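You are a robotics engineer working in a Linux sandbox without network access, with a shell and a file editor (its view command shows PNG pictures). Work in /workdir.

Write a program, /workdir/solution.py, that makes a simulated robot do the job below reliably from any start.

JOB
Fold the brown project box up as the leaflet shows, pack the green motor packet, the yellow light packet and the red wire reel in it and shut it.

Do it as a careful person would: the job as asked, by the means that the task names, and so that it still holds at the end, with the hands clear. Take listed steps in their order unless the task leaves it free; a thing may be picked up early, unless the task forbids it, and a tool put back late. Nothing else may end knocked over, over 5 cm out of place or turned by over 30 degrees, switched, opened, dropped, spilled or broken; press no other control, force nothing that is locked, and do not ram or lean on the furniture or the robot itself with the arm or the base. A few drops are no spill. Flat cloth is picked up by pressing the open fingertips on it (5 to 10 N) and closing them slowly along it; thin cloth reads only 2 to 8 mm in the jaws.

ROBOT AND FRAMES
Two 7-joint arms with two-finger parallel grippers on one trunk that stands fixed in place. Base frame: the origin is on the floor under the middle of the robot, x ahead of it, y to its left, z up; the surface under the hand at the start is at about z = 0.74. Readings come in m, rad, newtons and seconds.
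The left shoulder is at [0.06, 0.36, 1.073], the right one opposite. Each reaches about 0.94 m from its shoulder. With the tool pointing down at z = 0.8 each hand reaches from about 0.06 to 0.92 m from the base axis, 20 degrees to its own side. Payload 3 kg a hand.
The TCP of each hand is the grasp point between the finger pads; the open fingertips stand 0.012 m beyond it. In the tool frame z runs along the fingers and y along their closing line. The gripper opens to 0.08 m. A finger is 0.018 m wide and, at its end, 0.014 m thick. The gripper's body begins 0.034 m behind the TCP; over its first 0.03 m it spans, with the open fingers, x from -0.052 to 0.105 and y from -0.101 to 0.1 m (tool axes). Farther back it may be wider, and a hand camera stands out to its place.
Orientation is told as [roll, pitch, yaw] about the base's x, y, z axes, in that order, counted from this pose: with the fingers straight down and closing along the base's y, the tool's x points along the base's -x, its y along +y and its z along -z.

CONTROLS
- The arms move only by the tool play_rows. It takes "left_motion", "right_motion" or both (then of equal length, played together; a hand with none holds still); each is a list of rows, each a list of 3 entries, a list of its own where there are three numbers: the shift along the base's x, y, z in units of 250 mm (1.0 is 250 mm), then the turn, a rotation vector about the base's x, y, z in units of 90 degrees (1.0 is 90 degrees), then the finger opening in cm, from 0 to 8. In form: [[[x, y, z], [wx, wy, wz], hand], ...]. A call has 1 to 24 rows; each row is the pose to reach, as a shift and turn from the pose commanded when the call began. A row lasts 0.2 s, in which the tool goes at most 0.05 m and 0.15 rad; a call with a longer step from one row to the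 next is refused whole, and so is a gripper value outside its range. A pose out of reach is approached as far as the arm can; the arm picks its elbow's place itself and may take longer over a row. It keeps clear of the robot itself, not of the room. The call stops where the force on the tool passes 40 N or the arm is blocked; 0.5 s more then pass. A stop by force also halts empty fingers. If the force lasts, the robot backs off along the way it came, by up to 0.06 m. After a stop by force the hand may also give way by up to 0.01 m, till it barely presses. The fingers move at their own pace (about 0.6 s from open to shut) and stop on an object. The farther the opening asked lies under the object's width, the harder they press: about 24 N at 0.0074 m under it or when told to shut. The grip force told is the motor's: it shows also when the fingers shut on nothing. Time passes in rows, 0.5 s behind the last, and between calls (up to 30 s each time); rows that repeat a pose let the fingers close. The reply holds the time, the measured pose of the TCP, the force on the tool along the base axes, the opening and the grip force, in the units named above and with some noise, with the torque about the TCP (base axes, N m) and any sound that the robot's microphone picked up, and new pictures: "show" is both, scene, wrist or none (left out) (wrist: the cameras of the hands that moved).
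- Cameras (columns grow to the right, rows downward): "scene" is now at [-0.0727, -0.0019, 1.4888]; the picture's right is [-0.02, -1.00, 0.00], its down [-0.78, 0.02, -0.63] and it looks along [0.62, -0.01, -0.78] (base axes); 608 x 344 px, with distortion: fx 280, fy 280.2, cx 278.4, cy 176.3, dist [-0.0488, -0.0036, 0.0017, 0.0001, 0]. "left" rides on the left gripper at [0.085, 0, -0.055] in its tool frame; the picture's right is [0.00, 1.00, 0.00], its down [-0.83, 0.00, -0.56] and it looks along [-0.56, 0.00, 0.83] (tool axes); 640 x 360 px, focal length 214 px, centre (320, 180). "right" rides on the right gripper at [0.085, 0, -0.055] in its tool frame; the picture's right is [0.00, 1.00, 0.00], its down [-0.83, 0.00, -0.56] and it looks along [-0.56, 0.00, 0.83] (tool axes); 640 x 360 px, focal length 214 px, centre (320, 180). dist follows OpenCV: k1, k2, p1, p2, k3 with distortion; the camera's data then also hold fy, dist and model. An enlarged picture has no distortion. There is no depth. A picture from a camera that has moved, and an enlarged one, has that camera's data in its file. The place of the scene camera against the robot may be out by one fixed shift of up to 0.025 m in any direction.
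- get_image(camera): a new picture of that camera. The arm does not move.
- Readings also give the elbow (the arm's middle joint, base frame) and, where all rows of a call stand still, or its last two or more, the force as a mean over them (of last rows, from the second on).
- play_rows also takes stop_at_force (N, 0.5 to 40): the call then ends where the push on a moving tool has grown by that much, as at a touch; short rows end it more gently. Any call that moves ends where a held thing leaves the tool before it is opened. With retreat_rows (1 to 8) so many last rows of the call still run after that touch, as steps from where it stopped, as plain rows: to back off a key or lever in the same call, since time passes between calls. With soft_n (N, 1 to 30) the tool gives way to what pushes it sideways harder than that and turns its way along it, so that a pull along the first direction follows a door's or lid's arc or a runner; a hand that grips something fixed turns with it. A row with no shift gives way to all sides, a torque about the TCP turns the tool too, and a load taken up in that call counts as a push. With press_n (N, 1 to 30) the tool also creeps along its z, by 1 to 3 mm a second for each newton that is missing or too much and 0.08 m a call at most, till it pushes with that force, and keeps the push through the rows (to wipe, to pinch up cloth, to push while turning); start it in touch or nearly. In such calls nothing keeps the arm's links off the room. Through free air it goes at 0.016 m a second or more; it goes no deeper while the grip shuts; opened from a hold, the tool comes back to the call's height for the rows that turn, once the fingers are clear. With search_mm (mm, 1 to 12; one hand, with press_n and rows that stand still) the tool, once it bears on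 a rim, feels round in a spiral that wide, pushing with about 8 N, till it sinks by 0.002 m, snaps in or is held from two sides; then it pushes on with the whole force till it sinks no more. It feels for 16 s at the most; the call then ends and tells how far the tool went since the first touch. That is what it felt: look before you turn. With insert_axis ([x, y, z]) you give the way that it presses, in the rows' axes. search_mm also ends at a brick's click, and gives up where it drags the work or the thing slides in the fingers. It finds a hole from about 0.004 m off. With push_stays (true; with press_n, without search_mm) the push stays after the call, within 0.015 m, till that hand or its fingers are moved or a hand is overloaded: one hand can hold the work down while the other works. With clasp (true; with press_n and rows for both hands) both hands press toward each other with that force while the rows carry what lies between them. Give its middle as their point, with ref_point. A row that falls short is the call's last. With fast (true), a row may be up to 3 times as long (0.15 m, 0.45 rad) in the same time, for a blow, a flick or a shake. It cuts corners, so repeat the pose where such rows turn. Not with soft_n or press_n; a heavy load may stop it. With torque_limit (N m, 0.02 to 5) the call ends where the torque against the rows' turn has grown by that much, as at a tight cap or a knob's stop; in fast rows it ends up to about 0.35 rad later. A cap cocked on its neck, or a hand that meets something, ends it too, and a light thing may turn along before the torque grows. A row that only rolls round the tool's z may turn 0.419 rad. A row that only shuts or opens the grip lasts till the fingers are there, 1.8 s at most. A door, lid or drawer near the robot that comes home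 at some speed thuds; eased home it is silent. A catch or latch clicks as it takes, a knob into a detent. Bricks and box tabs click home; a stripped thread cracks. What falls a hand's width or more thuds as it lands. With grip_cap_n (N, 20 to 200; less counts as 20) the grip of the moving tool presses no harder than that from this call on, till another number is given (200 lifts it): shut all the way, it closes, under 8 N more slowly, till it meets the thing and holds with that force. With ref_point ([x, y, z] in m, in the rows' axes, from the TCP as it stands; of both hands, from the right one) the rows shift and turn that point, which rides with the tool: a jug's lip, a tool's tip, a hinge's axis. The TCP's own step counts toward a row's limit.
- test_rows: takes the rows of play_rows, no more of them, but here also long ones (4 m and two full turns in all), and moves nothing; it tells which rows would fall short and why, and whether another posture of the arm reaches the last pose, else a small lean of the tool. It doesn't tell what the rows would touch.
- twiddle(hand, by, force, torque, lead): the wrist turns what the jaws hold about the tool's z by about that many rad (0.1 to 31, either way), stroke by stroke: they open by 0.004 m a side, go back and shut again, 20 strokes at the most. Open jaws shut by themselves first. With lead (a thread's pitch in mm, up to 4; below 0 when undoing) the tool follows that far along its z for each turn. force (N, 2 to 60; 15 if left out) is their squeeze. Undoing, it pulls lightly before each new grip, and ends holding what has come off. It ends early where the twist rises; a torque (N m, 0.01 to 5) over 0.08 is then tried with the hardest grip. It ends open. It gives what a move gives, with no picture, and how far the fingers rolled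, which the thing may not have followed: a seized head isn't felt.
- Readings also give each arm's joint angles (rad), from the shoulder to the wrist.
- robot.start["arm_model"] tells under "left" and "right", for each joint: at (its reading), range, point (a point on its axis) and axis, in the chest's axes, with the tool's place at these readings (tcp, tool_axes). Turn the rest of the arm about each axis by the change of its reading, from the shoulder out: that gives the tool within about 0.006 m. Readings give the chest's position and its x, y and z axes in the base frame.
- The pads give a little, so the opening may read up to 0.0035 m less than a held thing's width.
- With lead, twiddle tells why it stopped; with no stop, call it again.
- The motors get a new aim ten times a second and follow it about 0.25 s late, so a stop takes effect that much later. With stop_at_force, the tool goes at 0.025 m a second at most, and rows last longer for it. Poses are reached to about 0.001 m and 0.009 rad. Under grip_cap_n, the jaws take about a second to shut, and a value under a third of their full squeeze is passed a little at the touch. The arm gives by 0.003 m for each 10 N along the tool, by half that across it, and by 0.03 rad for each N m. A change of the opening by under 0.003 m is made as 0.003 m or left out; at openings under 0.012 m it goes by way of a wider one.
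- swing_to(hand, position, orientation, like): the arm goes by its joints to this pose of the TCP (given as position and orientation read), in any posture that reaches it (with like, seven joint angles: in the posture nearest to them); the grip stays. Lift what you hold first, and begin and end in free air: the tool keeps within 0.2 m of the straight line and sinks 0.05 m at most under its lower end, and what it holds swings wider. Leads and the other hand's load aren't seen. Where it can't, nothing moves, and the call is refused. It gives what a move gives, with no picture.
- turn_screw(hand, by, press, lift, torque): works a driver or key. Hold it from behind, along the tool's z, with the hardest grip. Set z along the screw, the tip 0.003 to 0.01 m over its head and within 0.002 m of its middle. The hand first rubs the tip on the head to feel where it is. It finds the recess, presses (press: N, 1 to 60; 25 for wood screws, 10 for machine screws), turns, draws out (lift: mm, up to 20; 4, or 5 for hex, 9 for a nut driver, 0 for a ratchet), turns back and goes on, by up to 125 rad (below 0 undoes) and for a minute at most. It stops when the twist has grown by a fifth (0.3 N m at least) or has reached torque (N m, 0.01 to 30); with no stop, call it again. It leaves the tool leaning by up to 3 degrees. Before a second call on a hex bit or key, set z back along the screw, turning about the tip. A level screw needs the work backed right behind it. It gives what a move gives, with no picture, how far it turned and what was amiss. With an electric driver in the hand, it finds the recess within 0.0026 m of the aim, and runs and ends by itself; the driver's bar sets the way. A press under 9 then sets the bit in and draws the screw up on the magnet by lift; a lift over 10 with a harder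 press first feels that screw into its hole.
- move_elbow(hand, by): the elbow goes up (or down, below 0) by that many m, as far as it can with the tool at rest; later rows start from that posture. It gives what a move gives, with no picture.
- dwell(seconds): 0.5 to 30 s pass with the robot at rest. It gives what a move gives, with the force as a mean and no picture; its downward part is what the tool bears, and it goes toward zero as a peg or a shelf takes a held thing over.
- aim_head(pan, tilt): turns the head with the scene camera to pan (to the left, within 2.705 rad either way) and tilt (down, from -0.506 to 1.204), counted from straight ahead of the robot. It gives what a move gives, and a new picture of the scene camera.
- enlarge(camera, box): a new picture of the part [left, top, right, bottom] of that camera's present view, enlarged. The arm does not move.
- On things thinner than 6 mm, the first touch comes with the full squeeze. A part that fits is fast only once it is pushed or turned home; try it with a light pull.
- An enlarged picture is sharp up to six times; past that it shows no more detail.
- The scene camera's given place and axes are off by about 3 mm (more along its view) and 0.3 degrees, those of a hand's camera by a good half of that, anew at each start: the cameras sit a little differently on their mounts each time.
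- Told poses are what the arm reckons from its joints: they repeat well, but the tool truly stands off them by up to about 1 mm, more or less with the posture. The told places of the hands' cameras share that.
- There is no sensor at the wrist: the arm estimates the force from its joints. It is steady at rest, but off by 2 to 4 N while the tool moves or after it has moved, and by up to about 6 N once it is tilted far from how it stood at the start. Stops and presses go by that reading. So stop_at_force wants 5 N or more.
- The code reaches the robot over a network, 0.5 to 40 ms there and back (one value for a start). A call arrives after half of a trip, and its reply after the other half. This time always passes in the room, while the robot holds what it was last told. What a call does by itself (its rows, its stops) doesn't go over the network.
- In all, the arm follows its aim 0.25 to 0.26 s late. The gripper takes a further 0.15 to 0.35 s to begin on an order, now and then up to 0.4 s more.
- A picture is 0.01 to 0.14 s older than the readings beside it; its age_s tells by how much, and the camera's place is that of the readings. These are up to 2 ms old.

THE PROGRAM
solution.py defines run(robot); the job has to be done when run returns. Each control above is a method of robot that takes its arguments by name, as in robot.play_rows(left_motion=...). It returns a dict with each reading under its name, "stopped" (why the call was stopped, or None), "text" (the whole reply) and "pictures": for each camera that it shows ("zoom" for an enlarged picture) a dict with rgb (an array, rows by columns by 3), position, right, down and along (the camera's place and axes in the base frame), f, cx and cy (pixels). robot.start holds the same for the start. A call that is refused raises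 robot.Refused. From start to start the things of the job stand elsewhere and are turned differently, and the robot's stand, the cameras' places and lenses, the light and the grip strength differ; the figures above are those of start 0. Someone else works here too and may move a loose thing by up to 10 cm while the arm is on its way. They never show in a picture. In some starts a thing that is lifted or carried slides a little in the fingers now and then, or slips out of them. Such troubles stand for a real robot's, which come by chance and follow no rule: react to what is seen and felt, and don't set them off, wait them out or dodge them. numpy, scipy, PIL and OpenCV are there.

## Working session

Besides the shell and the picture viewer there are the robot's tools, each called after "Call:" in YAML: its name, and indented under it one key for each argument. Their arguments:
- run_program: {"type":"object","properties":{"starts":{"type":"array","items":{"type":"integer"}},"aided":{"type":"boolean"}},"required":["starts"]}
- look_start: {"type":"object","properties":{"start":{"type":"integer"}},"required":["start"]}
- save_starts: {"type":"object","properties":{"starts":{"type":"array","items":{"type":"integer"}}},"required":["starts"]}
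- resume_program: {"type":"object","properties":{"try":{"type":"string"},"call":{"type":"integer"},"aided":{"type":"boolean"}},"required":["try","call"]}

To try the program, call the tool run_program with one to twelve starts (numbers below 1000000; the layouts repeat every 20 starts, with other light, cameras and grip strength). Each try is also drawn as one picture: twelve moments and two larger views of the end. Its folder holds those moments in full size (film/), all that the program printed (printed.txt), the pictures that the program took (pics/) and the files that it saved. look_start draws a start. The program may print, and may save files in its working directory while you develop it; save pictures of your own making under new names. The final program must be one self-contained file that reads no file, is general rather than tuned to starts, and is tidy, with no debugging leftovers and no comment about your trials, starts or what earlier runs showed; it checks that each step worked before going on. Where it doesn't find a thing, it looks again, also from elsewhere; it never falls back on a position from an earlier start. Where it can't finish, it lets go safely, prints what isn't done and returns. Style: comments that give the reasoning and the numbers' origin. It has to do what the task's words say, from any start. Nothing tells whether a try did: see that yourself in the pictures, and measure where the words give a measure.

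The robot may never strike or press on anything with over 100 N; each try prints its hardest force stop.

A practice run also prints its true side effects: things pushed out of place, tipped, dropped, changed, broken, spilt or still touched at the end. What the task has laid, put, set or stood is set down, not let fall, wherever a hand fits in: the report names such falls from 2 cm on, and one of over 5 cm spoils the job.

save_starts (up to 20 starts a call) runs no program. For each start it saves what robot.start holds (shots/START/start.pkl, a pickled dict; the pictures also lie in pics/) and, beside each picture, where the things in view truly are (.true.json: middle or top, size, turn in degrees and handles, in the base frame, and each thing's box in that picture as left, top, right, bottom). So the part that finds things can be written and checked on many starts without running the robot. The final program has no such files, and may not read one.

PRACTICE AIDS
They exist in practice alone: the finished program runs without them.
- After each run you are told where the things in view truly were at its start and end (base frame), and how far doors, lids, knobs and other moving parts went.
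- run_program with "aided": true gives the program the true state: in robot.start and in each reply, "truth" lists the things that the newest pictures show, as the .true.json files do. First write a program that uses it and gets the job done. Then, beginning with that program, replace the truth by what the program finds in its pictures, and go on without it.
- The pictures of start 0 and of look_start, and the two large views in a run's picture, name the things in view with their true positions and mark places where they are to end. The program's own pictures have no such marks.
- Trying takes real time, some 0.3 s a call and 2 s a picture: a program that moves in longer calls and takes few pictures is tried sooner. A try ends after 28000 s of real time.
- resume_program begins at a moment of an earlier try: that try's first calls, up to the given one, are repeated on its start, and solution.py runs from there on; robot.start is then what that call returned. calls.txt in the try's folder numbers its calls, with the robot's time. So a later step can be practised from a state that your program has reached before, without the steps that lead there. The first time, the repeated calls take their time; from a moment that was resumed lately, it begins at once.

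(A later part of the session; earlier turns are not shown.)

View /workdir/dev/ends_115.png

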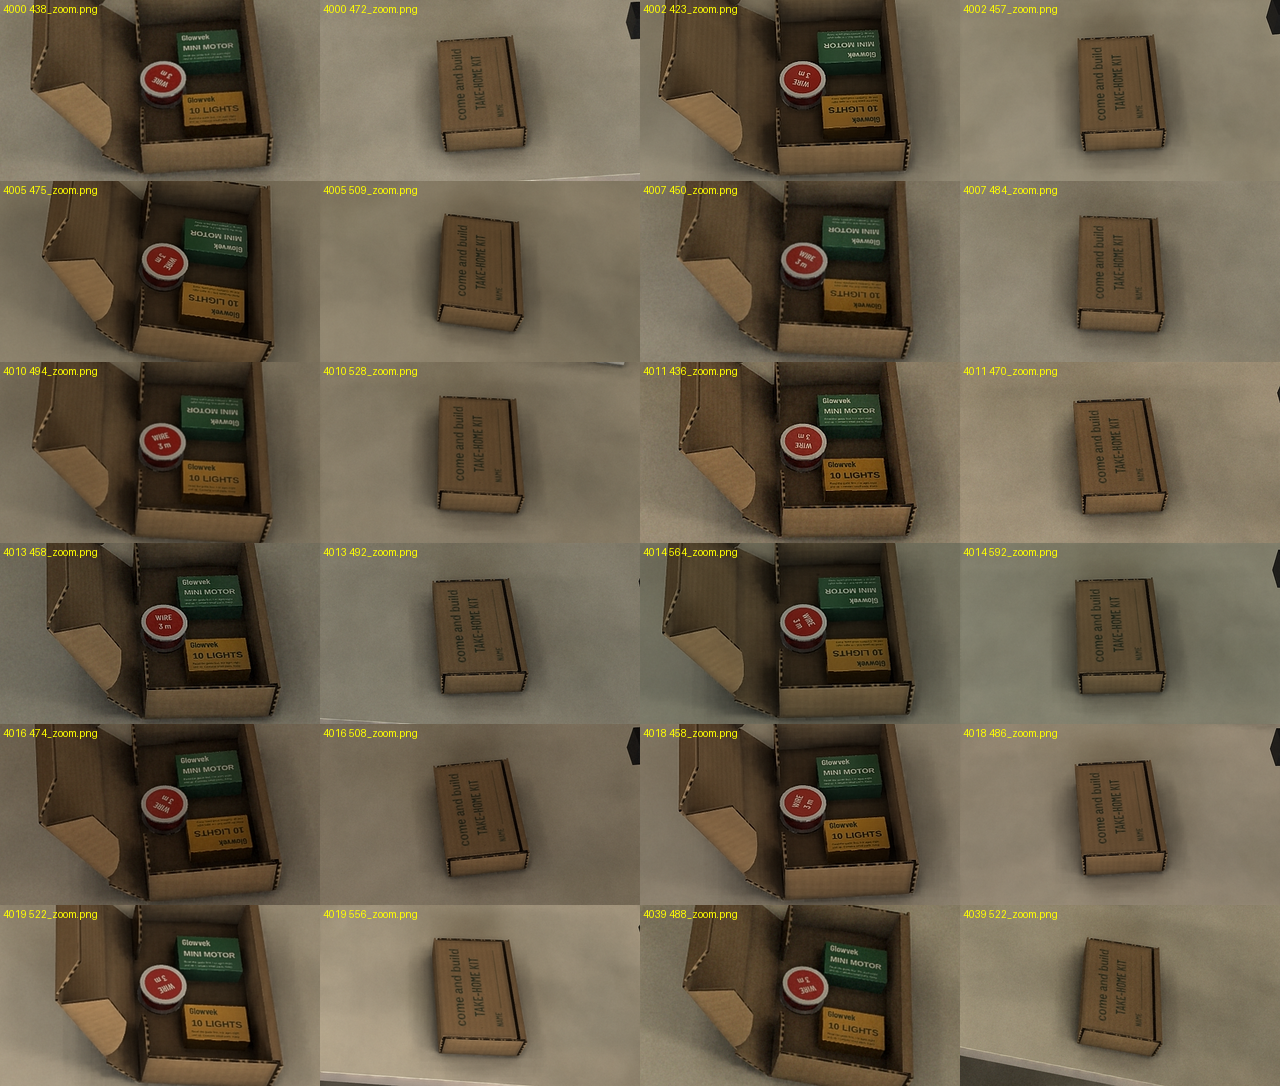

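View /workdir/runs/115_start4014/film.png

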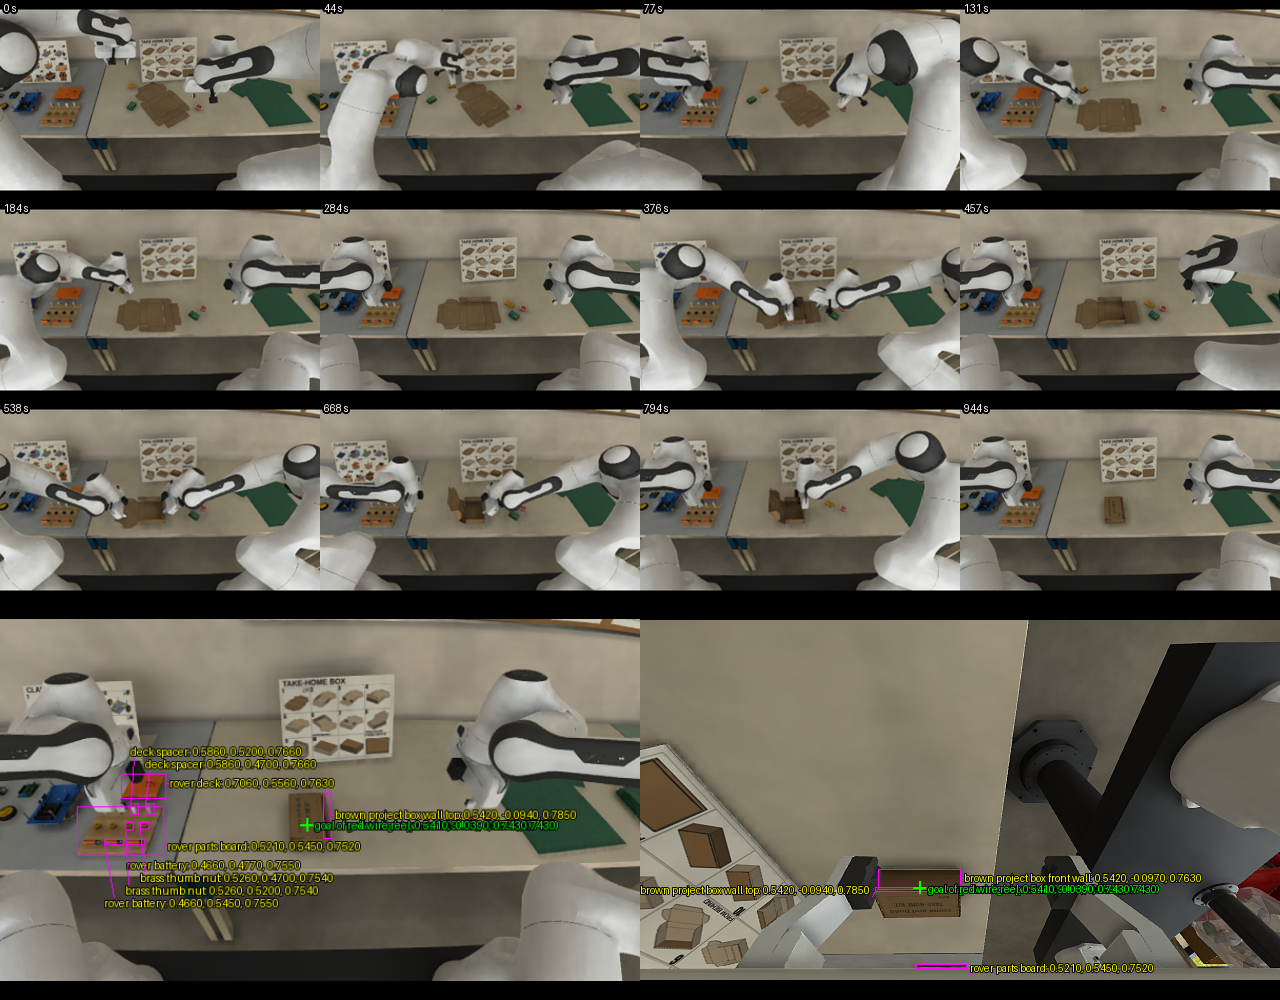

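```bash
cd /workdir && grep -n -i -E "stopped|limit" runs/115_start4014/calls.txt | cut -c1-260 | head -30; echo; head -5 runs/115_start4014/calls.txt | cut -c1-300; echo; grep -n -i -E "limit" runs/115_start4019/calls.txt | cut -c1-260
```

```text
1 3.9 s play_rows
2 4.0 s get_image
3 4.0 s get_image
4 4.0 s get_image
5 4.1 s get_image
```

```bash
cd /workdir && wc -l src/* && cat src/f_*.py | head -330
```

```text
   96 src/a_base.py
   50 src/b_view.py
  141 src/c_model.py
  235 src/d_find.py
  162 src/e_arms.py
  193 src/f_bench.py
  416 src/g_fold.py
  338 src/h_job.py
 1631 total
# ---------------------------------------------------------------- keeping track

class Bench:
    """What is known of the box and the things, and the looks and holds that keep it true."""

    def __init__(self, robot):
        self.arms = Arms(robot)
        self.fix = {camera: np.zeros(6) for camera in ('scene', *SIDE)}
        self.white = {camera: np.zeros(2) for camera in self.fix}
        self.scene = None
        self.box = Frame(550, 0, 0)     # only says where to look first: in front of the robot
        self.angles, self.locked = {}, set()
        self.found = {}
        self.held = None                # (hand, spot on the box, the hand's pose, the box's frame)

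    def picture(self, camera):
        picture = self.arms.call('get_image', camera=camera)['pictures'][camera]
        return View(picture, self.fix[camera], self.white[camera])

    def close_up(self, points, margin):
        """An enlarged scene picture that holds these points and `margin` mm around them."""
        uv, size = self.scene.project(points, self.fix['scene']), np.array(self.scene.light.shape[::-1])
        half = size * min(0.5, ((np.ptp(uv, axis=0) / 2 + margin * self.scene.scale(points.mean(0))) / size).max())
        middle = np.clip((uv.min(0) + uv.max(0)) / 2, half, size - half)
        box = [int(v) for v in np.r_[middle - half, middle + half]]
        picture = self.arms.call('enlarge', camera='scene', box=box)['pictures']['zoom']
        return View(picture, self.fix['scene'], self.white['scene'])

    def park(self, places, high, elbow):
        """Takes these hands to their places, with the elbows at least that far out."""
        self.arms.travel(high, **places)
        for hand, place in places.items():
            if not elbow < self.arms.elbow_out(hand) < 260:
                self.arms.spread(hand)
                self.arms.travel(100, **{hand: place})

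    def stand_back(self, *hands):
        """These hands, or both, go where they hide least of the table, higher than the open lid.
        An elbow that has strayed inward would hide it too."""
        self.park({hand: hovering(hand, 450, 400, 230) for hand in hands or SIDE}, 200, -60)

    def step_aside(self, *hands, high=70):
        """These hands go to their own sides of the box, out of the camera's and each other's way.
        The elbows have to stay out, or the wrists would meet over the box."""
        x, y, _ = self.box.point(0, MIDDLE)
        self.park({hand: hovering(hand, max(x - 20, 430), 290 + y * SIDE[hand], 100) for hand in hands}, high, 90)

    def find_box(self, before=None):
        """Seeks the box all over the table. A fold that went amiss lies between its aim and `before`."""
        self.stand_back()
        for camera in self.white:
            self.white[camera] += table_look(self.picture(camera))[0]
        self.scene = self.picture('scene')
        top = TopView(self.scene)
        guesses = [self.angles]
        if before not in (None, self.angles):
            guesses += [{name: t * a + (1 - t) * before.get(name, 0) for name, a in self.angles.items()}
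                        for t in (0.5, 0)]
        # Half folded, the box looks like other brown things: but it can't have been moved by much over 100 mm.
        fits = [(*top.box(guess, self.box.point(0, MIDDLE), 170 if guess else np.inf), guess) for guess in guesses]
        box, share, angles = max(fits, key=lambda fit: fit[1])
        if share < 0.55:
            raise Upset('the box is not to be seen')
        self.angles = angles
        self.box = self.box_view(box, 70).place(box, self.angles, self.loose(), (25, 15, 8, 4))[0]

    def calibrate(self):
        """Fits the three cameras' mounts, and the flat blank's place, to five pictures of the blank.

        The scene camera may be out by 25 mm, the hands' by 2 mm; as each hand looks from two
        directions, its own error doesn't pass for a shift of the blank."""
        def scene_picture():
            return 'scene', self.close_up(np.vstack(box_solids(self.box, {})), 40)
        middle = Frame(*self.box.point(0, MIDDLE)[:2], 0)
        views = [scene_picture()]
        for x, y, turn in ((0, 110, 90), (-90, 130, 0)):
            self.arms.travel(220, **{hand: middle.pose(x, side * y, 220, -side * turn, 80)
                                     for hand, side in SIDE.items()})
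            self.arms.wait(0.5)
            views += [(hand, self.picture(hand)) for hand in SIDE]
        # A second scene picture shows whether the blank lay still meanwhile.
        self.stand_back()
        views.append(scene_picture())
        first = {camera: 3 + 6 * k for k, camera in enumerate(self.fix)}
        spread = [30, 30, 5] + [14] * 3 + [0.004] * 3 + ([1.5] * 3 + [0.002] * 3) * 2
        x, shares = align([(view, view.brown, lambda x, k=first[camera]: x[k:k + 6]) for camera, view in views],
                          lambda x: box_solids(Frame(*x[:3]), {}), [*self.box.c[:2], self.box.yaw] + [0] * 18,
                          spread, (35, 25, 15, 8, 4, 3, 3))
        if shares.min() < 0.45:
            raise Upset('the pictures of the blank disagree')
        self.box = Frame(*x[:3])
        self.fix = {camera: x[k:k + 6] for camera, k in first.items()}

    def loose(self):
        return [name for name in self.angles if name not in self.locked]

    def box_view(self, frame, margin=25):
        return BoxView(self.close_up(np.vstack(box_solids(frame, self.angles)), margin))

    def look(self, *creases):
        """Takes the box's place, and the angles of these creases, from a close-up."""
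        self.follow()
        seen, box, angles = self.box_view(self.box, 45 if creases else 25), self.box, dict(self.angles)
        for reaches in ((10, 6) if self.held else (20, 10, 6), (4, 3)):
            for name in creases:
                angles = seen.crease(box, angles, name)
            box, share = seen.place(box, angles, self.loose(), reaches)
        # The hands hide much of a box that is being taken hold of. Else it is lost if 20 cm2 are amiss.
        if (creases or not self.held) and (share < 0.35 or seen.misfit(box, angles, slack=4) > 2000):
            raise Upset('the box is not where it was')
        self.angles = angles
        if share >= 0.35:
            self.box = box
            if self.held:
                self.held = (*self.held[:2], self.arms.pose(self.held[0]), box)

    def follow(self):
        """The hand that holds the box gives way by some mm to the other's push, and the box with it."""
        if self.held:
            hand, _, then, box = self.held
            now = self.arms.pose(hand)
            turn = np.degrees(rotvec(now.R @ then.R.T)[2])
            self.box = Frame(*(now.p + about('z', turn) @ (box.c - then.p))[:2], box.yaw + turn)

    def hold(self, hand, x, y, lean, o=80, top=3):
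        """Pins the box with both fingertips on a level face at height `top`.

        The wrist leans away from the other hand's work. An aim 8.5 mm too deep presses with some 24 N."""
        def pose(z):
            return self.box.pose(x, y, top + z, ACROSS[hand], o, ly=lean, ref=(0, HALF * np.sign(lean)))
        spot = (x, y, lean)
        if (self.held and self.held[:2] == (hand, spot) and self.arms.lag(hand)[2] > 4
                and np.linalg.norm(self.arms.pose(hand).p - pose(0).p) < 3):
            return
        self.release()
        self.arms.travel(62, **{hand: pose(14)})
        self.look()
        self.arms.move(hand, [pose(z) for z in (10, 4, 2, 0, -2, -4, -6, -7.5, -8.5, -8.5)])
        if self.arms.lag(hand)[2] < 4:
            raise Upset('the fingers found nothing to hold down')
        self.held = (hand, spot, self.arms.pose(hand), self.box)
        self.look()

    def hold_front(self, y=-54.3, lean=-33):
        """The right hand pins the box by the top of the finished front wall. Some 3 mm farther in it
        would slip off; as much farther out it would tip the box."""
        self.hold('right', 0, y, lean, top=46)

    def release(self, back=0):
        """The holding hand eases off, rises and goes `back` to its own side."""
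        if self.held:
            self.follow()
            hand, self.held = self.held[0], None
            q = self.arms.aim[hand]
            self.arms.move(hand, [moved(q, z=z) for z in (2, 5, 8, 12)]
                           + [moved(q, y=SIDE[hand] * back, z=20 + back / 8)])

    def let_go(self):
        """Frees both hands after an upset, the holding one last. Pinched card springs after the fingers
        and would rise with them, unless they open wide."""
        holder, self.held, wider = self.held and self.held[0], None, 60 if self.arms.pinching else 12
        for hand in sorted(SIDE, key=lambda hand: hand == holder):
            for _ in range(3):
                q = self.arms.pose(hand)
                q = q._replace(o=min(80, q.o + wider))
                try:
                    self.arms.move(hand, [q] * 5 + [moved(q, z=z) for z in (3, 10, max(10, TABLE + 110 - q.p[2]))])
                    break
                except Upset:
                    continue
        for hand in sorted(self.arms.cramped):
            with suppress(Upset):
                self.arms.untangle(hand)

    def attempt(self, what, step, *creases, tries=5):
        """Repeats step(number of the try) till it reports that it has worked."""
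        upset, before = False, None
        for number in range(tries):
            try:
                if upset:
                    self.let_go()
                    self.find_box(before)
                    self.look(*creases)
                upset, before = False, dict(self.angles)
                if step(number):
                    return
                print(f'Not yet able to {what}.')
            except Upset as trouble:
                print(f'While trying to {what}: {trouble}.')
                upset = True
        raise GiveUp(what)
```

```bash
cd /workdir && cat src/g_fold.py
```

```text
# ---------------------------------------------------------------- folding

END = {-1: 'near ', 1: 'far '}
CREEP = 11          # s; a crease that is kept bent goes on setting, with a time constant of 4 s


def outer_face(angle, radius):
    """(distance beyond the crease, height) of a point on the outside of a panel at this angle."""
    return radius * unit(angle) + 1.5 * unit(angle - 90) + [0, 1.5]


class Folder(Bench):
    """The leaflet's steps. Each looks at what it has done and tells whether that will do; where
    a crease only falls a little short, each further try is content with a little less."""

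    def __init__(self, robot):
        super().__init__(robot)
        self.clear, self.scraped = None, False
        self.jammed = self.limp = False

    def skim(self, ways, number):
        """Takes the hands along ways(height), just over the table.

        A finger has to pass over that and still meet the card's 3 mm edge, and its height is only known
        to 1 mm: so a further try goes higher if the last one was stopped, and else lower."""
        self.clear = np.clip(self.clear + (0.5 if self.scraped else -0.4), 0.1, 1.8) if number and self.clear else 0.9
        self.scraped = True
        self.arms.play(ways(self.clear))
        self.scraped = False

    def press_edge(self, hand, pose, length, number):
        """Slides the finger along the table onto a panel's edge till it lags by 4.4 mm: with these
        10 N the edge rises with it by friction. Returns how much farther out the edge was felt.

        pose(u, z) puts the lower edge of the finger's back u beyond the crease and z over the table."""
        outward, felt = pose(1, 0).p - pose(0, 0).p, 0.0
        self.skim(lambda low: {hand: [pose(length + u, low + z) for u, z in (
            (8, 6), (8, 3), (8, 1.5), (7, 0.7), (5, 0.3), (2, 0), (0, 0), (-2, 0), (-4, 0), (-6, 0))]}, number)
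        for _ in range(3):
            excess = self.arms.lag(hand) @ outward - 4.4
            if abs(excess) < 0.9:
                break
            # A quarter of any push goes into the hand that holds the box.
            before, felt = felt, max(-5, felt + np.clip(excess / 0.75, -5, 5))
            self.arms.move(hand, [pose(length - 6 + u, self.clear) for u in ((before + felt) / 2, felt)])
        return felt

    def fold_side(self, end, number):
        name = END[end] + 'side'
        self.hold('left', 0, 112, 22)

        def pose(u, z):
            return self.box.pose(end * (89 + u), 28, z, 90, ly=-15, ref=(-end * BACK, -HALF))
        self.arms.travel(62, right=pose(50, 14))
        if self.angles.get(name, 0) < 12:
            # A first lift by the edge leaves a gap under it. The finger keeps its pressure as the arm
            # is stiffer upward than sideways: it cuts the arc by up to 9.5 mm.
            felt = self.press_edge('right', pose, 42, number)
            self.arms.move('right', [pose(42 * cosd(a) - cut + felt, 0.4 + 40 * sind(a)) for a, cut in (
                (3, 6), (7, 6.5), (12, 7.5), (18, 8.5), (25, 9.5), (32, 9.5), (40, 8.5), (46, 7.5))]
                + [pose(44 + felt, 25), pose(48 + max(felt, 0), 12)])
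            self.follow()
        # The finger goes into that gap and pushes the side over by its face, 10 mm below the edge.
        # The ears' roots meet the floor at 145 degrees. An aim of 164 presses on with 15 N, which
        # gains the 148 that leave the side upright, and bends the ears back a little. Drawn in for
        # the near side, the arm stands 2 mm lower, which is worth 4 degrees.
        self.arms.move('right', [pose(*row) for row in ((47, 4.5), (44, 2.5), (39, 2.5), (36, 3.5))]
                       + [pose(42 * cosd(a) - 4, 42 * sind(a) - 8.6) for a in (25, 37, 50, 62)] + [pose(7, 31.4)]
                       + [pose(*outer_face(a, 32)) for a in (95, 110, 125, 138, 148, 154, 160, 162 + 2 * end)])
        self.arms.wait(CREEP)
        self.arms.move('right', [pose(*outer_face(a, 32)) for a in (120, 95)] + [pose(25, 34), pose(35, 60)])
        self.step_aside('right')
        self.angles.update({END[end] + 'front ear': -12, END[end] + 'back ear': -12})
        self.look(name)
        return self.angles[name] > 84 - 2 * number

    def fold_ear(self, end, wall, number):
        """wall: -1 for the front, 1 for the back."""
        name, hand = END[end] + ('front ear' if wall < 0 else 'back ear'), 'right' if wall < 0 else 'left'
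        if wall < 0:
            self.hold('left', 0, 112, 22)
        else:
            self.hold_front()

        def push(a, radius, o=20, off=0):
            """The outer finger on the outside of the ear, `radius` from its crease. Pushed low, the
            ear doesn't take its side along."""
            clear = 1.5 + off + BACK / 2 * abs(cosd(a)) + HALF * abs(sind(a))
            x, y = [91, 53] + radius * unit(a + 90) + clear * unit(a)
            return self.box.pose(end * (x - BACK / 2 - o / 2), wall * y, 7, ACROSS[hand], o)

        def inner(x, y, z, o):
            """The inner finger's pad at x."""
            return self.box.pose(end * (x + o / 2), wall * y, z, ACROSS[hand], o)
        if wall < 0 and self.angles[END[end] + 'side'] > 90:
            # A side that leans inward would run the ear's tip into a slot of the floor: it is eased back.
            self.arms.travel(62, **{hand: inner(74, 20, 30, 50)})
            self.arms.move(hand, [inner(x, 20, 30, 50) for x in (80, 84, 87, 90, 90, 90, 80, 74)])
            self.angles[END[end] + 'side'] = 88
        # While the tip crosses that slot, the finger slides toward the crease, so that its friction draws the side out.
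        self.arms.travel(62, **{hand: push(0, 42, 50, 30)})
        self.arms.move(hand, [push(*row) for row in (
            (0, 42, 50, 12), (0, 42, 50), (15, 45, 44), (30, 46, 36), (45, 44.5, 28), (60, 41), (78, 36.5), (90, 33.5),
            (102, 30.5), (114, 33), (128, 38), (100, 38))])
        # Then the fingers slide on astride the side and pinch the ear toward it, to 155 degrees.
        self.arms.move(hand, [inner(*row) for row in (
            (30, 75, 12, 20), (35, 102, 20, 40), (58, 104, 24, 56), (58, 85, 24, 56), (58, 65, 24, 56),
            (56, 45, 24, 56), (60, 26, 24, 50), (66, 25, 24, 36), (70, 25, 24, 20), (70, 25, 24, 20))])
        self.arms.wait(6)
        # They leave along the ear's own arc, so as not to drag the side out of true.
        self.arms.move(hand, [inner(*row) for row in (
            (60, 28, 24, 30), (50, 45, 24, 41), (48, 70, 24, 46), (48, 70, 60, 46))])
        self.step_aside(hand)
        self.angles[name] = 90
        self.look(name)
        return self.angles[name] > 78 - 4 * number

    def raise_front_wall(self, number):
        """The front wall, its top and the inner wall rise as one flap, 88 mm long."""
        self.hold('left', 0, 30, 17)

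        def pose(u, z, roll=0):
            return self.box.pose(0, -56.6 - u, z, 0, ly=-roll, ref=(0, BACK))
        if self.angles.get('front wall', 0) < 7:
            self.arms.travel(62, right=pose(96.4, 14))
            felt = self.press_edge('right', pose, 88.4, number)
            # The hand rolls back as fast as the things on the table allow, so that the edge lies on the finger's back.
            self.arms.move('right', [
                pose((83 + felt + a / 16) * cosd(a), 0.4 + 84.4 * sind(a), min(1.8 * a, 11 + a / 2.5))
                for a in (2, 4, 7, 11, 15, 20, 26, 32, 38, 43)])
            self.arms.wait(4)
            self.arms.move('right', [pose(84, 48, 20), pose(100, 45, 12)])
            self.step_aside('right')
            self.angles['front wall'] = 10
            self.look('front wall')
            # The second push takes the edge 10 mm up the finger's back. It would crumple a flap that lies lower.
            if self.angles['front wall'] < 7:
                return False
        self.arms.travel(62, right=pose(96.4, 14))
        # The ears don't stop this wall, and past upright it would wedge the sides apart.
        self.arms.move('right', [pose(94, 4), pose(92.5, 2.4), pose(85.5, 1.9), pose(82.5, 2.4)] + [
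            pose(*radius * unit(a), min(a / 1.5, 12 + a / 4)) for a, radius in (
                (5, 81), (12, 80), (20, 79), (30, 77), (42, 74), (54, 71), (66, 68), (78, 66), (90, 64))])
        self.arms.wait(6)
        self.arms.move('right', [pose(45, 60, 28), pose(80, 55, 20)])
        self.step_aside('right')
        self.angles.update({'wall top': 10, 'inner wall': 0})
        self.look('front wall')
        return self.angles['front wall'] > 35

    def roll_front_wall(self, number):
        """Rolls the inner wall over the ears and presses its two tabs into the floor's slots."""
        self.hold('left', 0, 82, 28)

        def leading(y, z, back=BACK):
            return self.box.pose(0, y, z, 0, 40, ly=-22, ref=(0, 20 + back))

        def curled(wall, curl):
            """On the inner wall, 29 mm out, where the wall top takes 0.56 of the curl."""
            u, z = 43 * unit(wall) + 6.9 * unit(wall + 0.56 * curl) + outer_face(wall + curl, 29)
            return leading(-56.6 - u, z)

        def astride(o, z, roll=0, out=0):
            """The outer pad on the upright front wall, which is 9 thick, or so far `out` from there."""
            return self.box.pose(0, -58.6 - out, z - o * sind(roll), 0, o, ly=-roll, ref=(0, -max(o, 9) / 2))

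        def bearing(o, z):
            """As astride, but leaning along the wall, so that the gripper's body is 37 mm over the fingertips."""
            return self.box.pose(4, -58.6, z, 0, o, lx=22, ref=(HALF, -max(o, 9) / 2))
        if self.angles['wall top'] + self.angles['inner wall'] < 60:
            # The leading finger's tip takes the inner wall down into the box.
            wide = 40
            self.arms.travel(70, right=moved(curled(30, 10), y=-15))
            self.arms.move('right', [curled(*row) for row in (
                (30, 10), (45, 12), (60, 14), (72, 16), (82, 20), (88, 30), (90, 45), (90, 58))]
                + [leading(y, z, 0) for y, z in ((-27, 59), (-24, 54), (-23, 49), (-23, 44), (-24, 39), (-26, 34))])
        else:
            # A wall that has been rolled before reaches less far, and the trailing finger has to set it upright.
            wide = 28
            self.arms.travel(75, right=astride(40, 57, 35, 45))
            self.arms.move('right', [astride(40, 57, 35, out) for out in (35, 25, 17, 10, 5, 2)]
                           + [astride(wide, 54, 35)] * 4
                           + [astride(wide, *row) for row in ((49, 32), (44, 29), (39, 26), (34, 22))])
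        self.angles.update({'front wall': 90, 'wall top': 70, 'inner wall': 90})
        # The other hand has to make room for this one to come upright.
        self.release(back=100)
        # The tabs are longer than the wall is high: the fingers drag the inner wall up as they close.
        self.arms.move('right', [astride(min(o, wide), *row) for o, *row in (
            (40, 29, 16), (40, 23, 9), (37, 17, 3), (36, 10), (32, 7), (26, 7), (26, 7), (21, 9), (21, 9), (17, 11),
            (17, 11), (14, 13), (14, 13), (14, 14), (14, 14))], pinching=True)
        # The tabs now stand on the floor, short of their slots, and let go they would spring past them. So the body
        # bears on the wall top with some 12 N while a pinch draws them over the slots, and then presses them home.
        for _ in range(3):
            self.arms.move('right', [bearing(14, z) for z in (15, 13, 11.5, 10, 8.5, 7, 7)], pinching=True)
            self.arms.move('right', [bearing(0, 7)] * 6, pinching=True)
            self.arms.move('right', [bearing(14, 7)] * 6, pinching=True)
            self.arms.move('right', [bearing(14, z) for z in (6, 4.5, 3, 1.5, 0, 0, 0)], pinching=True)
            self.arms.move('right', [bearing(14, z) for z in (5, 10, 15)], pinching=True)
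            if self.arms.clicks >= 2:
                break
        opened = bearing(14, 15)._replace(o=70)
        self.arms.move('right', [opened] * 4 + [moved(opened, z=50)], pinching=True)
        if self.arms.clicks < 2:
            raise Upset('the tabs have not clicked home')
        self.angles.update({'front wall': 90, 'wall top': 88, 'inner wall': 91})
        self.angles.update({end + name: 90 for end in END.values() for name in ('side', 'front ear')})
        self.locked = {name for name in self.angles if 'back' not in name}
        return True

    def raise_back_wall(self, number):
        """The back wall, the lid and its flap rise as one, 180 mm long."""
        self.hold_front()

        def pose(u, z, roll=0):
            return self.box.pose(0, 56.6 + u, z, 0, ly=roll, ref=(0, -BACK))

        def under(wall, lid, press=0):
            """The flap's edge lies 12 mm up the finger's back, which is pressed into it by `press`."""
            slope = wall + lid
            roll = np.clip(0.6 * (slope - 6), 0, 33)
            edge = 43 * unit(wall) + outer_face(slope, 137.7 + felt - press)
            return pose(*edge - 12 * unit(max(slope, 90 - roll)), roll)
        wall, lid, felt = self.angles.get('back wall', 0), self.angles.get('lid', 0), 0
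        if wall + lid < 6:
            self.arms.travel(62, left=pose(188.7, 14))
            felt = self.press_edge('left', pose, 180.7, number)
            self.arms.move('left', [pose((175.2 + felt) * cosd(a), 0.4 + 176 * sind(a), max(0, a - 12) / 2)
                                    for a in (1, 2, 4, 7, 11, 15, 20, 26, 32)])
            self.arms.wait(4)
            self.arms.move('left', [pose(165, 80, 10), pose(182, 60, 6), pose(192, 30), pose(192, 10)])
            self.follow()
            wall, lid = 0, 6
        else:
            self.arms.travel(190, left=under(wall, lid, -25))
        # The card doesn't slide on the finger, so the finger's path decides which crease bends. Left
        # to itself, the lid's crease would take half as much as the wall's.
        self.arms.move('left', [under(wall, lid, press) for press in (-8, -2, 1, 3)]
                       + [under(wall + t * (85 - wall), lid + 6 + 30 * t, 3 - 3 * t) for t in np.linspace(0, 1, 14)])
        self.arms.wait(6)
        self.arms.move('left', [under(85 - 45 * t, lid + 36 - 30 * t) for t in (0.25, 0.5, 0.75, 1, 1.2)])
        self.step_aside('left')
        self.angles.update({'back wall': 47, 'lid': 20})
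        self.look('lid', 'back wall')
        return self.angles['back wall'] > 36 - 2 * number

    def riding(self, name, angles, point, turn, o, tilt=0):
        """The pose of a hand that lies along the flat lid with its fingertips' middle at `point`, closes
        across it and points at its crease, and is then folded up with that panel."""
        R, t = folded({**self.angles, **angles})[name]
        return Pose(self.box.place(R @ point + t),
                    self.box.R @ R @ about('x', -90) @ about('y', tilt) @ about('z', turn) @ DOWN, o)

    def fold_wing(self, end, number):
        """The wings don't guide themselves into the box, so they have to stay past upright."""
        name = END[end] + 'wing'
        self.hold_front()
        wall, lid, wing = (self.angles.get(crease, 0) for crease in ('back wall', 'lid', name))
        upright = np.clip((90 - wall - lid) / 25, 0.2, 1)

        def gripping(a, o, back=0):
            point = [end * (106 + back * sind(22)), 162 + back * cosd(22), 1.5]
            return self.riding(name, {name: a}, point, 90 * end - 90, o, 22 * end)

        def pinch(u, z, drawn=1, back=0):
            """The front pad's corner u beyond the crease and z over the lid's back, the rear pad's behind
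            the lid, which is `drawn` upright. The hand leans out by 33 degrees, so that it clears the flap."""
            across = np.clip(min(u + 28, 2 * u + 42), 0, 42)
            roll, o = np.degrees(np.arctan2(across / cosd(33), z)), np.hypot(across / cosd(33), z)
            x, y = [84.7 + u - across / 2, 179] + HALF * cosd(roll) * unit(-33) + back * unit(57)
            q, full = (self.riding('lid', {'back wall': wall + 16 * share, 'lid': lid + 9 * share},
                                   [end * x, y, z / 2 - HALF * sind(roll)], end * roll - 180, o, 33 * end)
                       for share in (min(drawn, upright), upright))
            return q._replace(R=full.R)
        if end < 0:
            # Here the hand points along the forearm, where the wrist may flip, unless the elbow is low.
            self.step_aside('left')
            self.arms.call('move_elbow', hand='left', by=1.22 - self.arms.readings['left_elbow'][2])
        beside = self.box.pose(end * 140, 200, 125, -90, 50)
        self.arms.travel(70, left=beside)
        if wing < 40:
            # The lid gives way to a push, but not to a twist.
            self.arms.move('left', [gripping(wing, 50, back) for back in (45, 20, 0)] + [gripping(wing, 0)])
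            self.arms.move('left', [gripping(a, 0) for a in np.linspace(wing, 102, 15)], pinching=True)
            self.arms.wait(4)
            self.arms.move('left', [gripping(a, 0) for a in (88, 74, 60)], pinching=True)
            self.arms.move('left', [gripping(60, 26, back) for back in (0, 0, 0, 15, 45)], pinching=True)
        # The flap is in the way of more, so a pinch has to do the rest. A push on the wing's face would draw the
        # lid off the rear finger: till past upright the pad pushes the wing's edge, 36 mm out. As that doesn't
        # slide on it, the pad follows its arc; else it would drag the box along.
        self.arms.move('left', [pinch(30, 35, -0.5, back) for back in (45, 20, 0)]
                       + [pinch(30, 35, drawn) for drawn in (0, 0.5, 1)])
        path = [(18, 35.3), (10.5, 38.7), (4, 40.2), (-3, 40.3), (-9, 38.8), (-13.5, 35.7), (-16.5, 31), (-18, 25),
                (-19.5, 18), (-21, 9.5 - number / 2)]
        self.arms.move('left', [pinch(*row) for row in finer(path, 2) + path[-1:] * 3], pinching=True)
        self.arms.wait(CREEP)
        # The pad leaves well outside that arc: a crease keeps up to 10 degrees that it is dragged back by.
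        self.arms.move('left', [pinch(*row) for row in (
            (-19.5, 18), (-18, 28), (-15, 38), (-8, 44), (8, 46), (20, 44), (20, 44, 0), (20, 44, -0.5),
            (20, 44, -0.5, 45))] + [beside], pinching=True)
        self.step_aside('left')
        self.angles[name] = 96
        self.look('lid', 'back wall', name)
        # Seen from the robot, the far wing seems to stand some 3 degrees farther in than it does.
        return self.angles[name] > 91.5 + 1.5 * end - 1.5 * number

    def fold_flap(self, number):
        """The flap springs halfway back: against the front wall, that spring will keep the lid shut."""
        self.hold_front()
        wall, flap = self.angles['back wall'], self.angles.get('flap', 0)
        # The lid is drawn back to 40 degrees meanwhile, so that the hand needn't lean so far.
        back = max(wall + self.angles['lid'] - 40, 0)

        def gripping(share, o, rest, out=0):
            """The flap is bent by that share of the way from its angle at `rest` to 94 degrees."""
            return self.riding('flap', {'back wall': wall - share * back, 'flap': rest + share * (94 - rest)},
                               [0, 213 + out, 1.5], 0, o)
        self.arms.travel(190, left=gripping(0, 50, flap, 45))
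        self.arms.move('left', [gripping(0, 50, flap, 20), gripping(0, 50, flap), gripping(0, 0, flap)])
        self.arms.move('left', [gripping(share, 0, flap) for share in np.linspace(0, 1, 15)], pinching=True)
        self.arms.wait(CREEP)
        self.arms.move('left', [gripping(share, 0, 55) for share in np.linspace(1, 0, 7)], pinching=True)
        self.arms.move('left', [gripping(0, 30, 55, out) for out in (0, 0, 0, 15, 45)], pinching=True)
        self.step_aside('left', high=190)
        self.angles['flap'] = 55
        self.look('lid', 'back wall', 'flap')
        return self.angles['flap'] > 40

    def tuck_in(self):
        """The left hand brings the lid down while the right one tucks the flap in."""
        def span(a, radius, wall=91, roll=37):
            """The leading finger's pad so far up the lid, which is shut at a = 180. On a steep lid its back touches."""
            back = BACK * (a + roll < 180)
            y, z = [56.7, 0] + 43 * unit(wall) + outer_face(a, radius + back)
            return self.box.pose(-22, y, z, 0, 62, ly=roll, ref=(0, -31 - back))

        def clamp(a, roll=37, gap=0):
            """As span, with the trailing finger on the back wall, which the lid's spring would push out."""
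            return span(a, (0.5 + gap - 62 * cosd(roll) - 1.5 * sind(a)) / cosd(a), roll=roll)

        def coming(y, z):
            return self.box.pose(-22, y, z, 0, 62, ly=35, ref=(0, -31 - BACK))

        def tuck(y, z):
            return self.box.pose(36, y, z, 90, 80, ly=-25, ref=(0, HALF))
        self.release()
        self.step_aside(*SIDE)
        self.hold_front(-55.5, -45)
        self.arms.travel(100, left=coming(215, 100))
        self.jammed = True
        if self.limp:
            # A lid that has been down before would give way with the back wall still leaning out, and the wings
            # would come down on the ears. So it is first pushed close to its crease.
            self.arms.move('left', [moved(span(95, 20, 45), y=15)] + [span(*row) for row in finer([
                (95, 20, 45), (118, 20, 65), (140, 22, 83), (147, 26, 91), (147, 42, 91), (147, 56.3, 91)], 3)])
        else:
            # The finger only slides down the lid: upward, its friction would tip the box from under the right hand.
            self.arms.move('left', [coming(*row) for row in finer([(170, 100), (130, 108), (100, 122), (75, 128)], 3)]
                           + [span(*row) for row in ((100, 70), (110, 65), (118, 61), (124, 59), (130, 58), (135, 57),
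                                                     (139, 56.5), (143, 56.3), (147, 56.3))])
        if np.linalg.norm(self.arms.lag('left')) > 6:
            raise Upset('something holds the lid up')
        self.jammed, self.limp = False, True
        self.arms.wait(5)
        # So steep a lid would slide away under the finger, and the box with it. Flatter, its flap would meet the
        # right hand. So it goes on down just as that leaves.
        self.follow()
        self.held, q = None, self.arms.aim['right']
        self.arms.play({'left': [span(a, 56.3) for a in (147, 148, 150)] + [clamp(153), clamp(155)],
                        'right': [moved(q, y=y, z=z) for y, z in ((0, 2), (0, 5), (-2, 9), (-14, 13), (-45, 25))]})
        self.angles.update({'back wall': 91, 'lid': 62})
        self.arms.move('right', [tuck(-100, 90)])
        self.look()
        # Whatever the box has slid by, the finger stays where it is on the lid: it would only drag that along.
        gap = np.clip((self.arms.aim['left'].p - clamp(155).p) @ self.box.R[:, 1], 0, 16)
        # The fingertips bend the flap in till its edge is past the front wall, and go down with it. Their push closes
        # some 0.6 of the gap again.
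        self.arms.play({'left': [clamp(155, gap=gap)], 'right': [tuck(-70, 92), tuck(-58, 90)]})
        path = finer([(155, -58, 84, 0), (155, -56, 77, 0), (155, -50, 72, 0.2), (156, -44, 68, 0.4),
                      (157, -40.5, 65, 0.6), (160, -39.5, 60, 0.6), (163, -39.5, 56, 0.6), (167, -41, 55, 0.6),
                      (170, -44, 55, 0.6)], 3)
        self.arms.play({'left': [clamp(row[0], gap=gap) for row in path],
                        'right': [tuck(y + share * gap, z) for _, y, z, share in path]})
        self.arms.move('right', [tuck(-52, 56), tuck(-64, 58), tuck(-144, 75)])
        self.arms.move('left', [clamp(*row, gap) for row in ((172, 35), (174, 32), (175, 30))])
        self.arms.wait(6)
        q = self.arms.aim['left']
        # The hand leaves backward, so that a lid that springs open doesn't push the box off it.
        self.arms.move('left', [moved(q, y=y, z=z) for y, z in ((2, 1), (6, 4), (20, 9), (36, 20), (45, 50))])
        self.step_aside(*SIDE)
        try:
            self.angles.update({'back wall': 87, 'lid': 87, 'flap': 90})
            self.look('lid')
        except Upset:
            # If the flap has missed its place, both creases spring back to 0.6 of a right angle.
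            self.angles.update({'back wall': 52, 'lid': 50, 'flap': 50})
            self.look('lid', 'back wall', 'flap')

    def shut(self, number):
        if self.jammed:
            # What stops the lid so early is a wing that has come down on a side.
            for end in END:
                self.fold_wing(end, number)
        if self.angles['lid'] < 76:
            self.tuck_in()
        if self.angles['lid'] < 76:
            raise Upset('the lid has sprung open')
        # Nothing stops the lid at the rim, so the fingers press on its edge and the wall top at once.
        q = self.box.pose(0, -47, 0, 90, 80)
        self.arms.travel(75, right=moved(q, z=70))
        self.arms.move('right', [moved(q, z=z) for z in (62, 56, 52, 49, 47, 45, 43, 42)])
        self.arms.wait(CREEP)
        self.arms.move('right', [moved(q, z=z) for z in (44, 47, 52, 70)])
        self.step_aside('right')
        self.look('lid')
        return self.angles['lid'] > 86 - number
```

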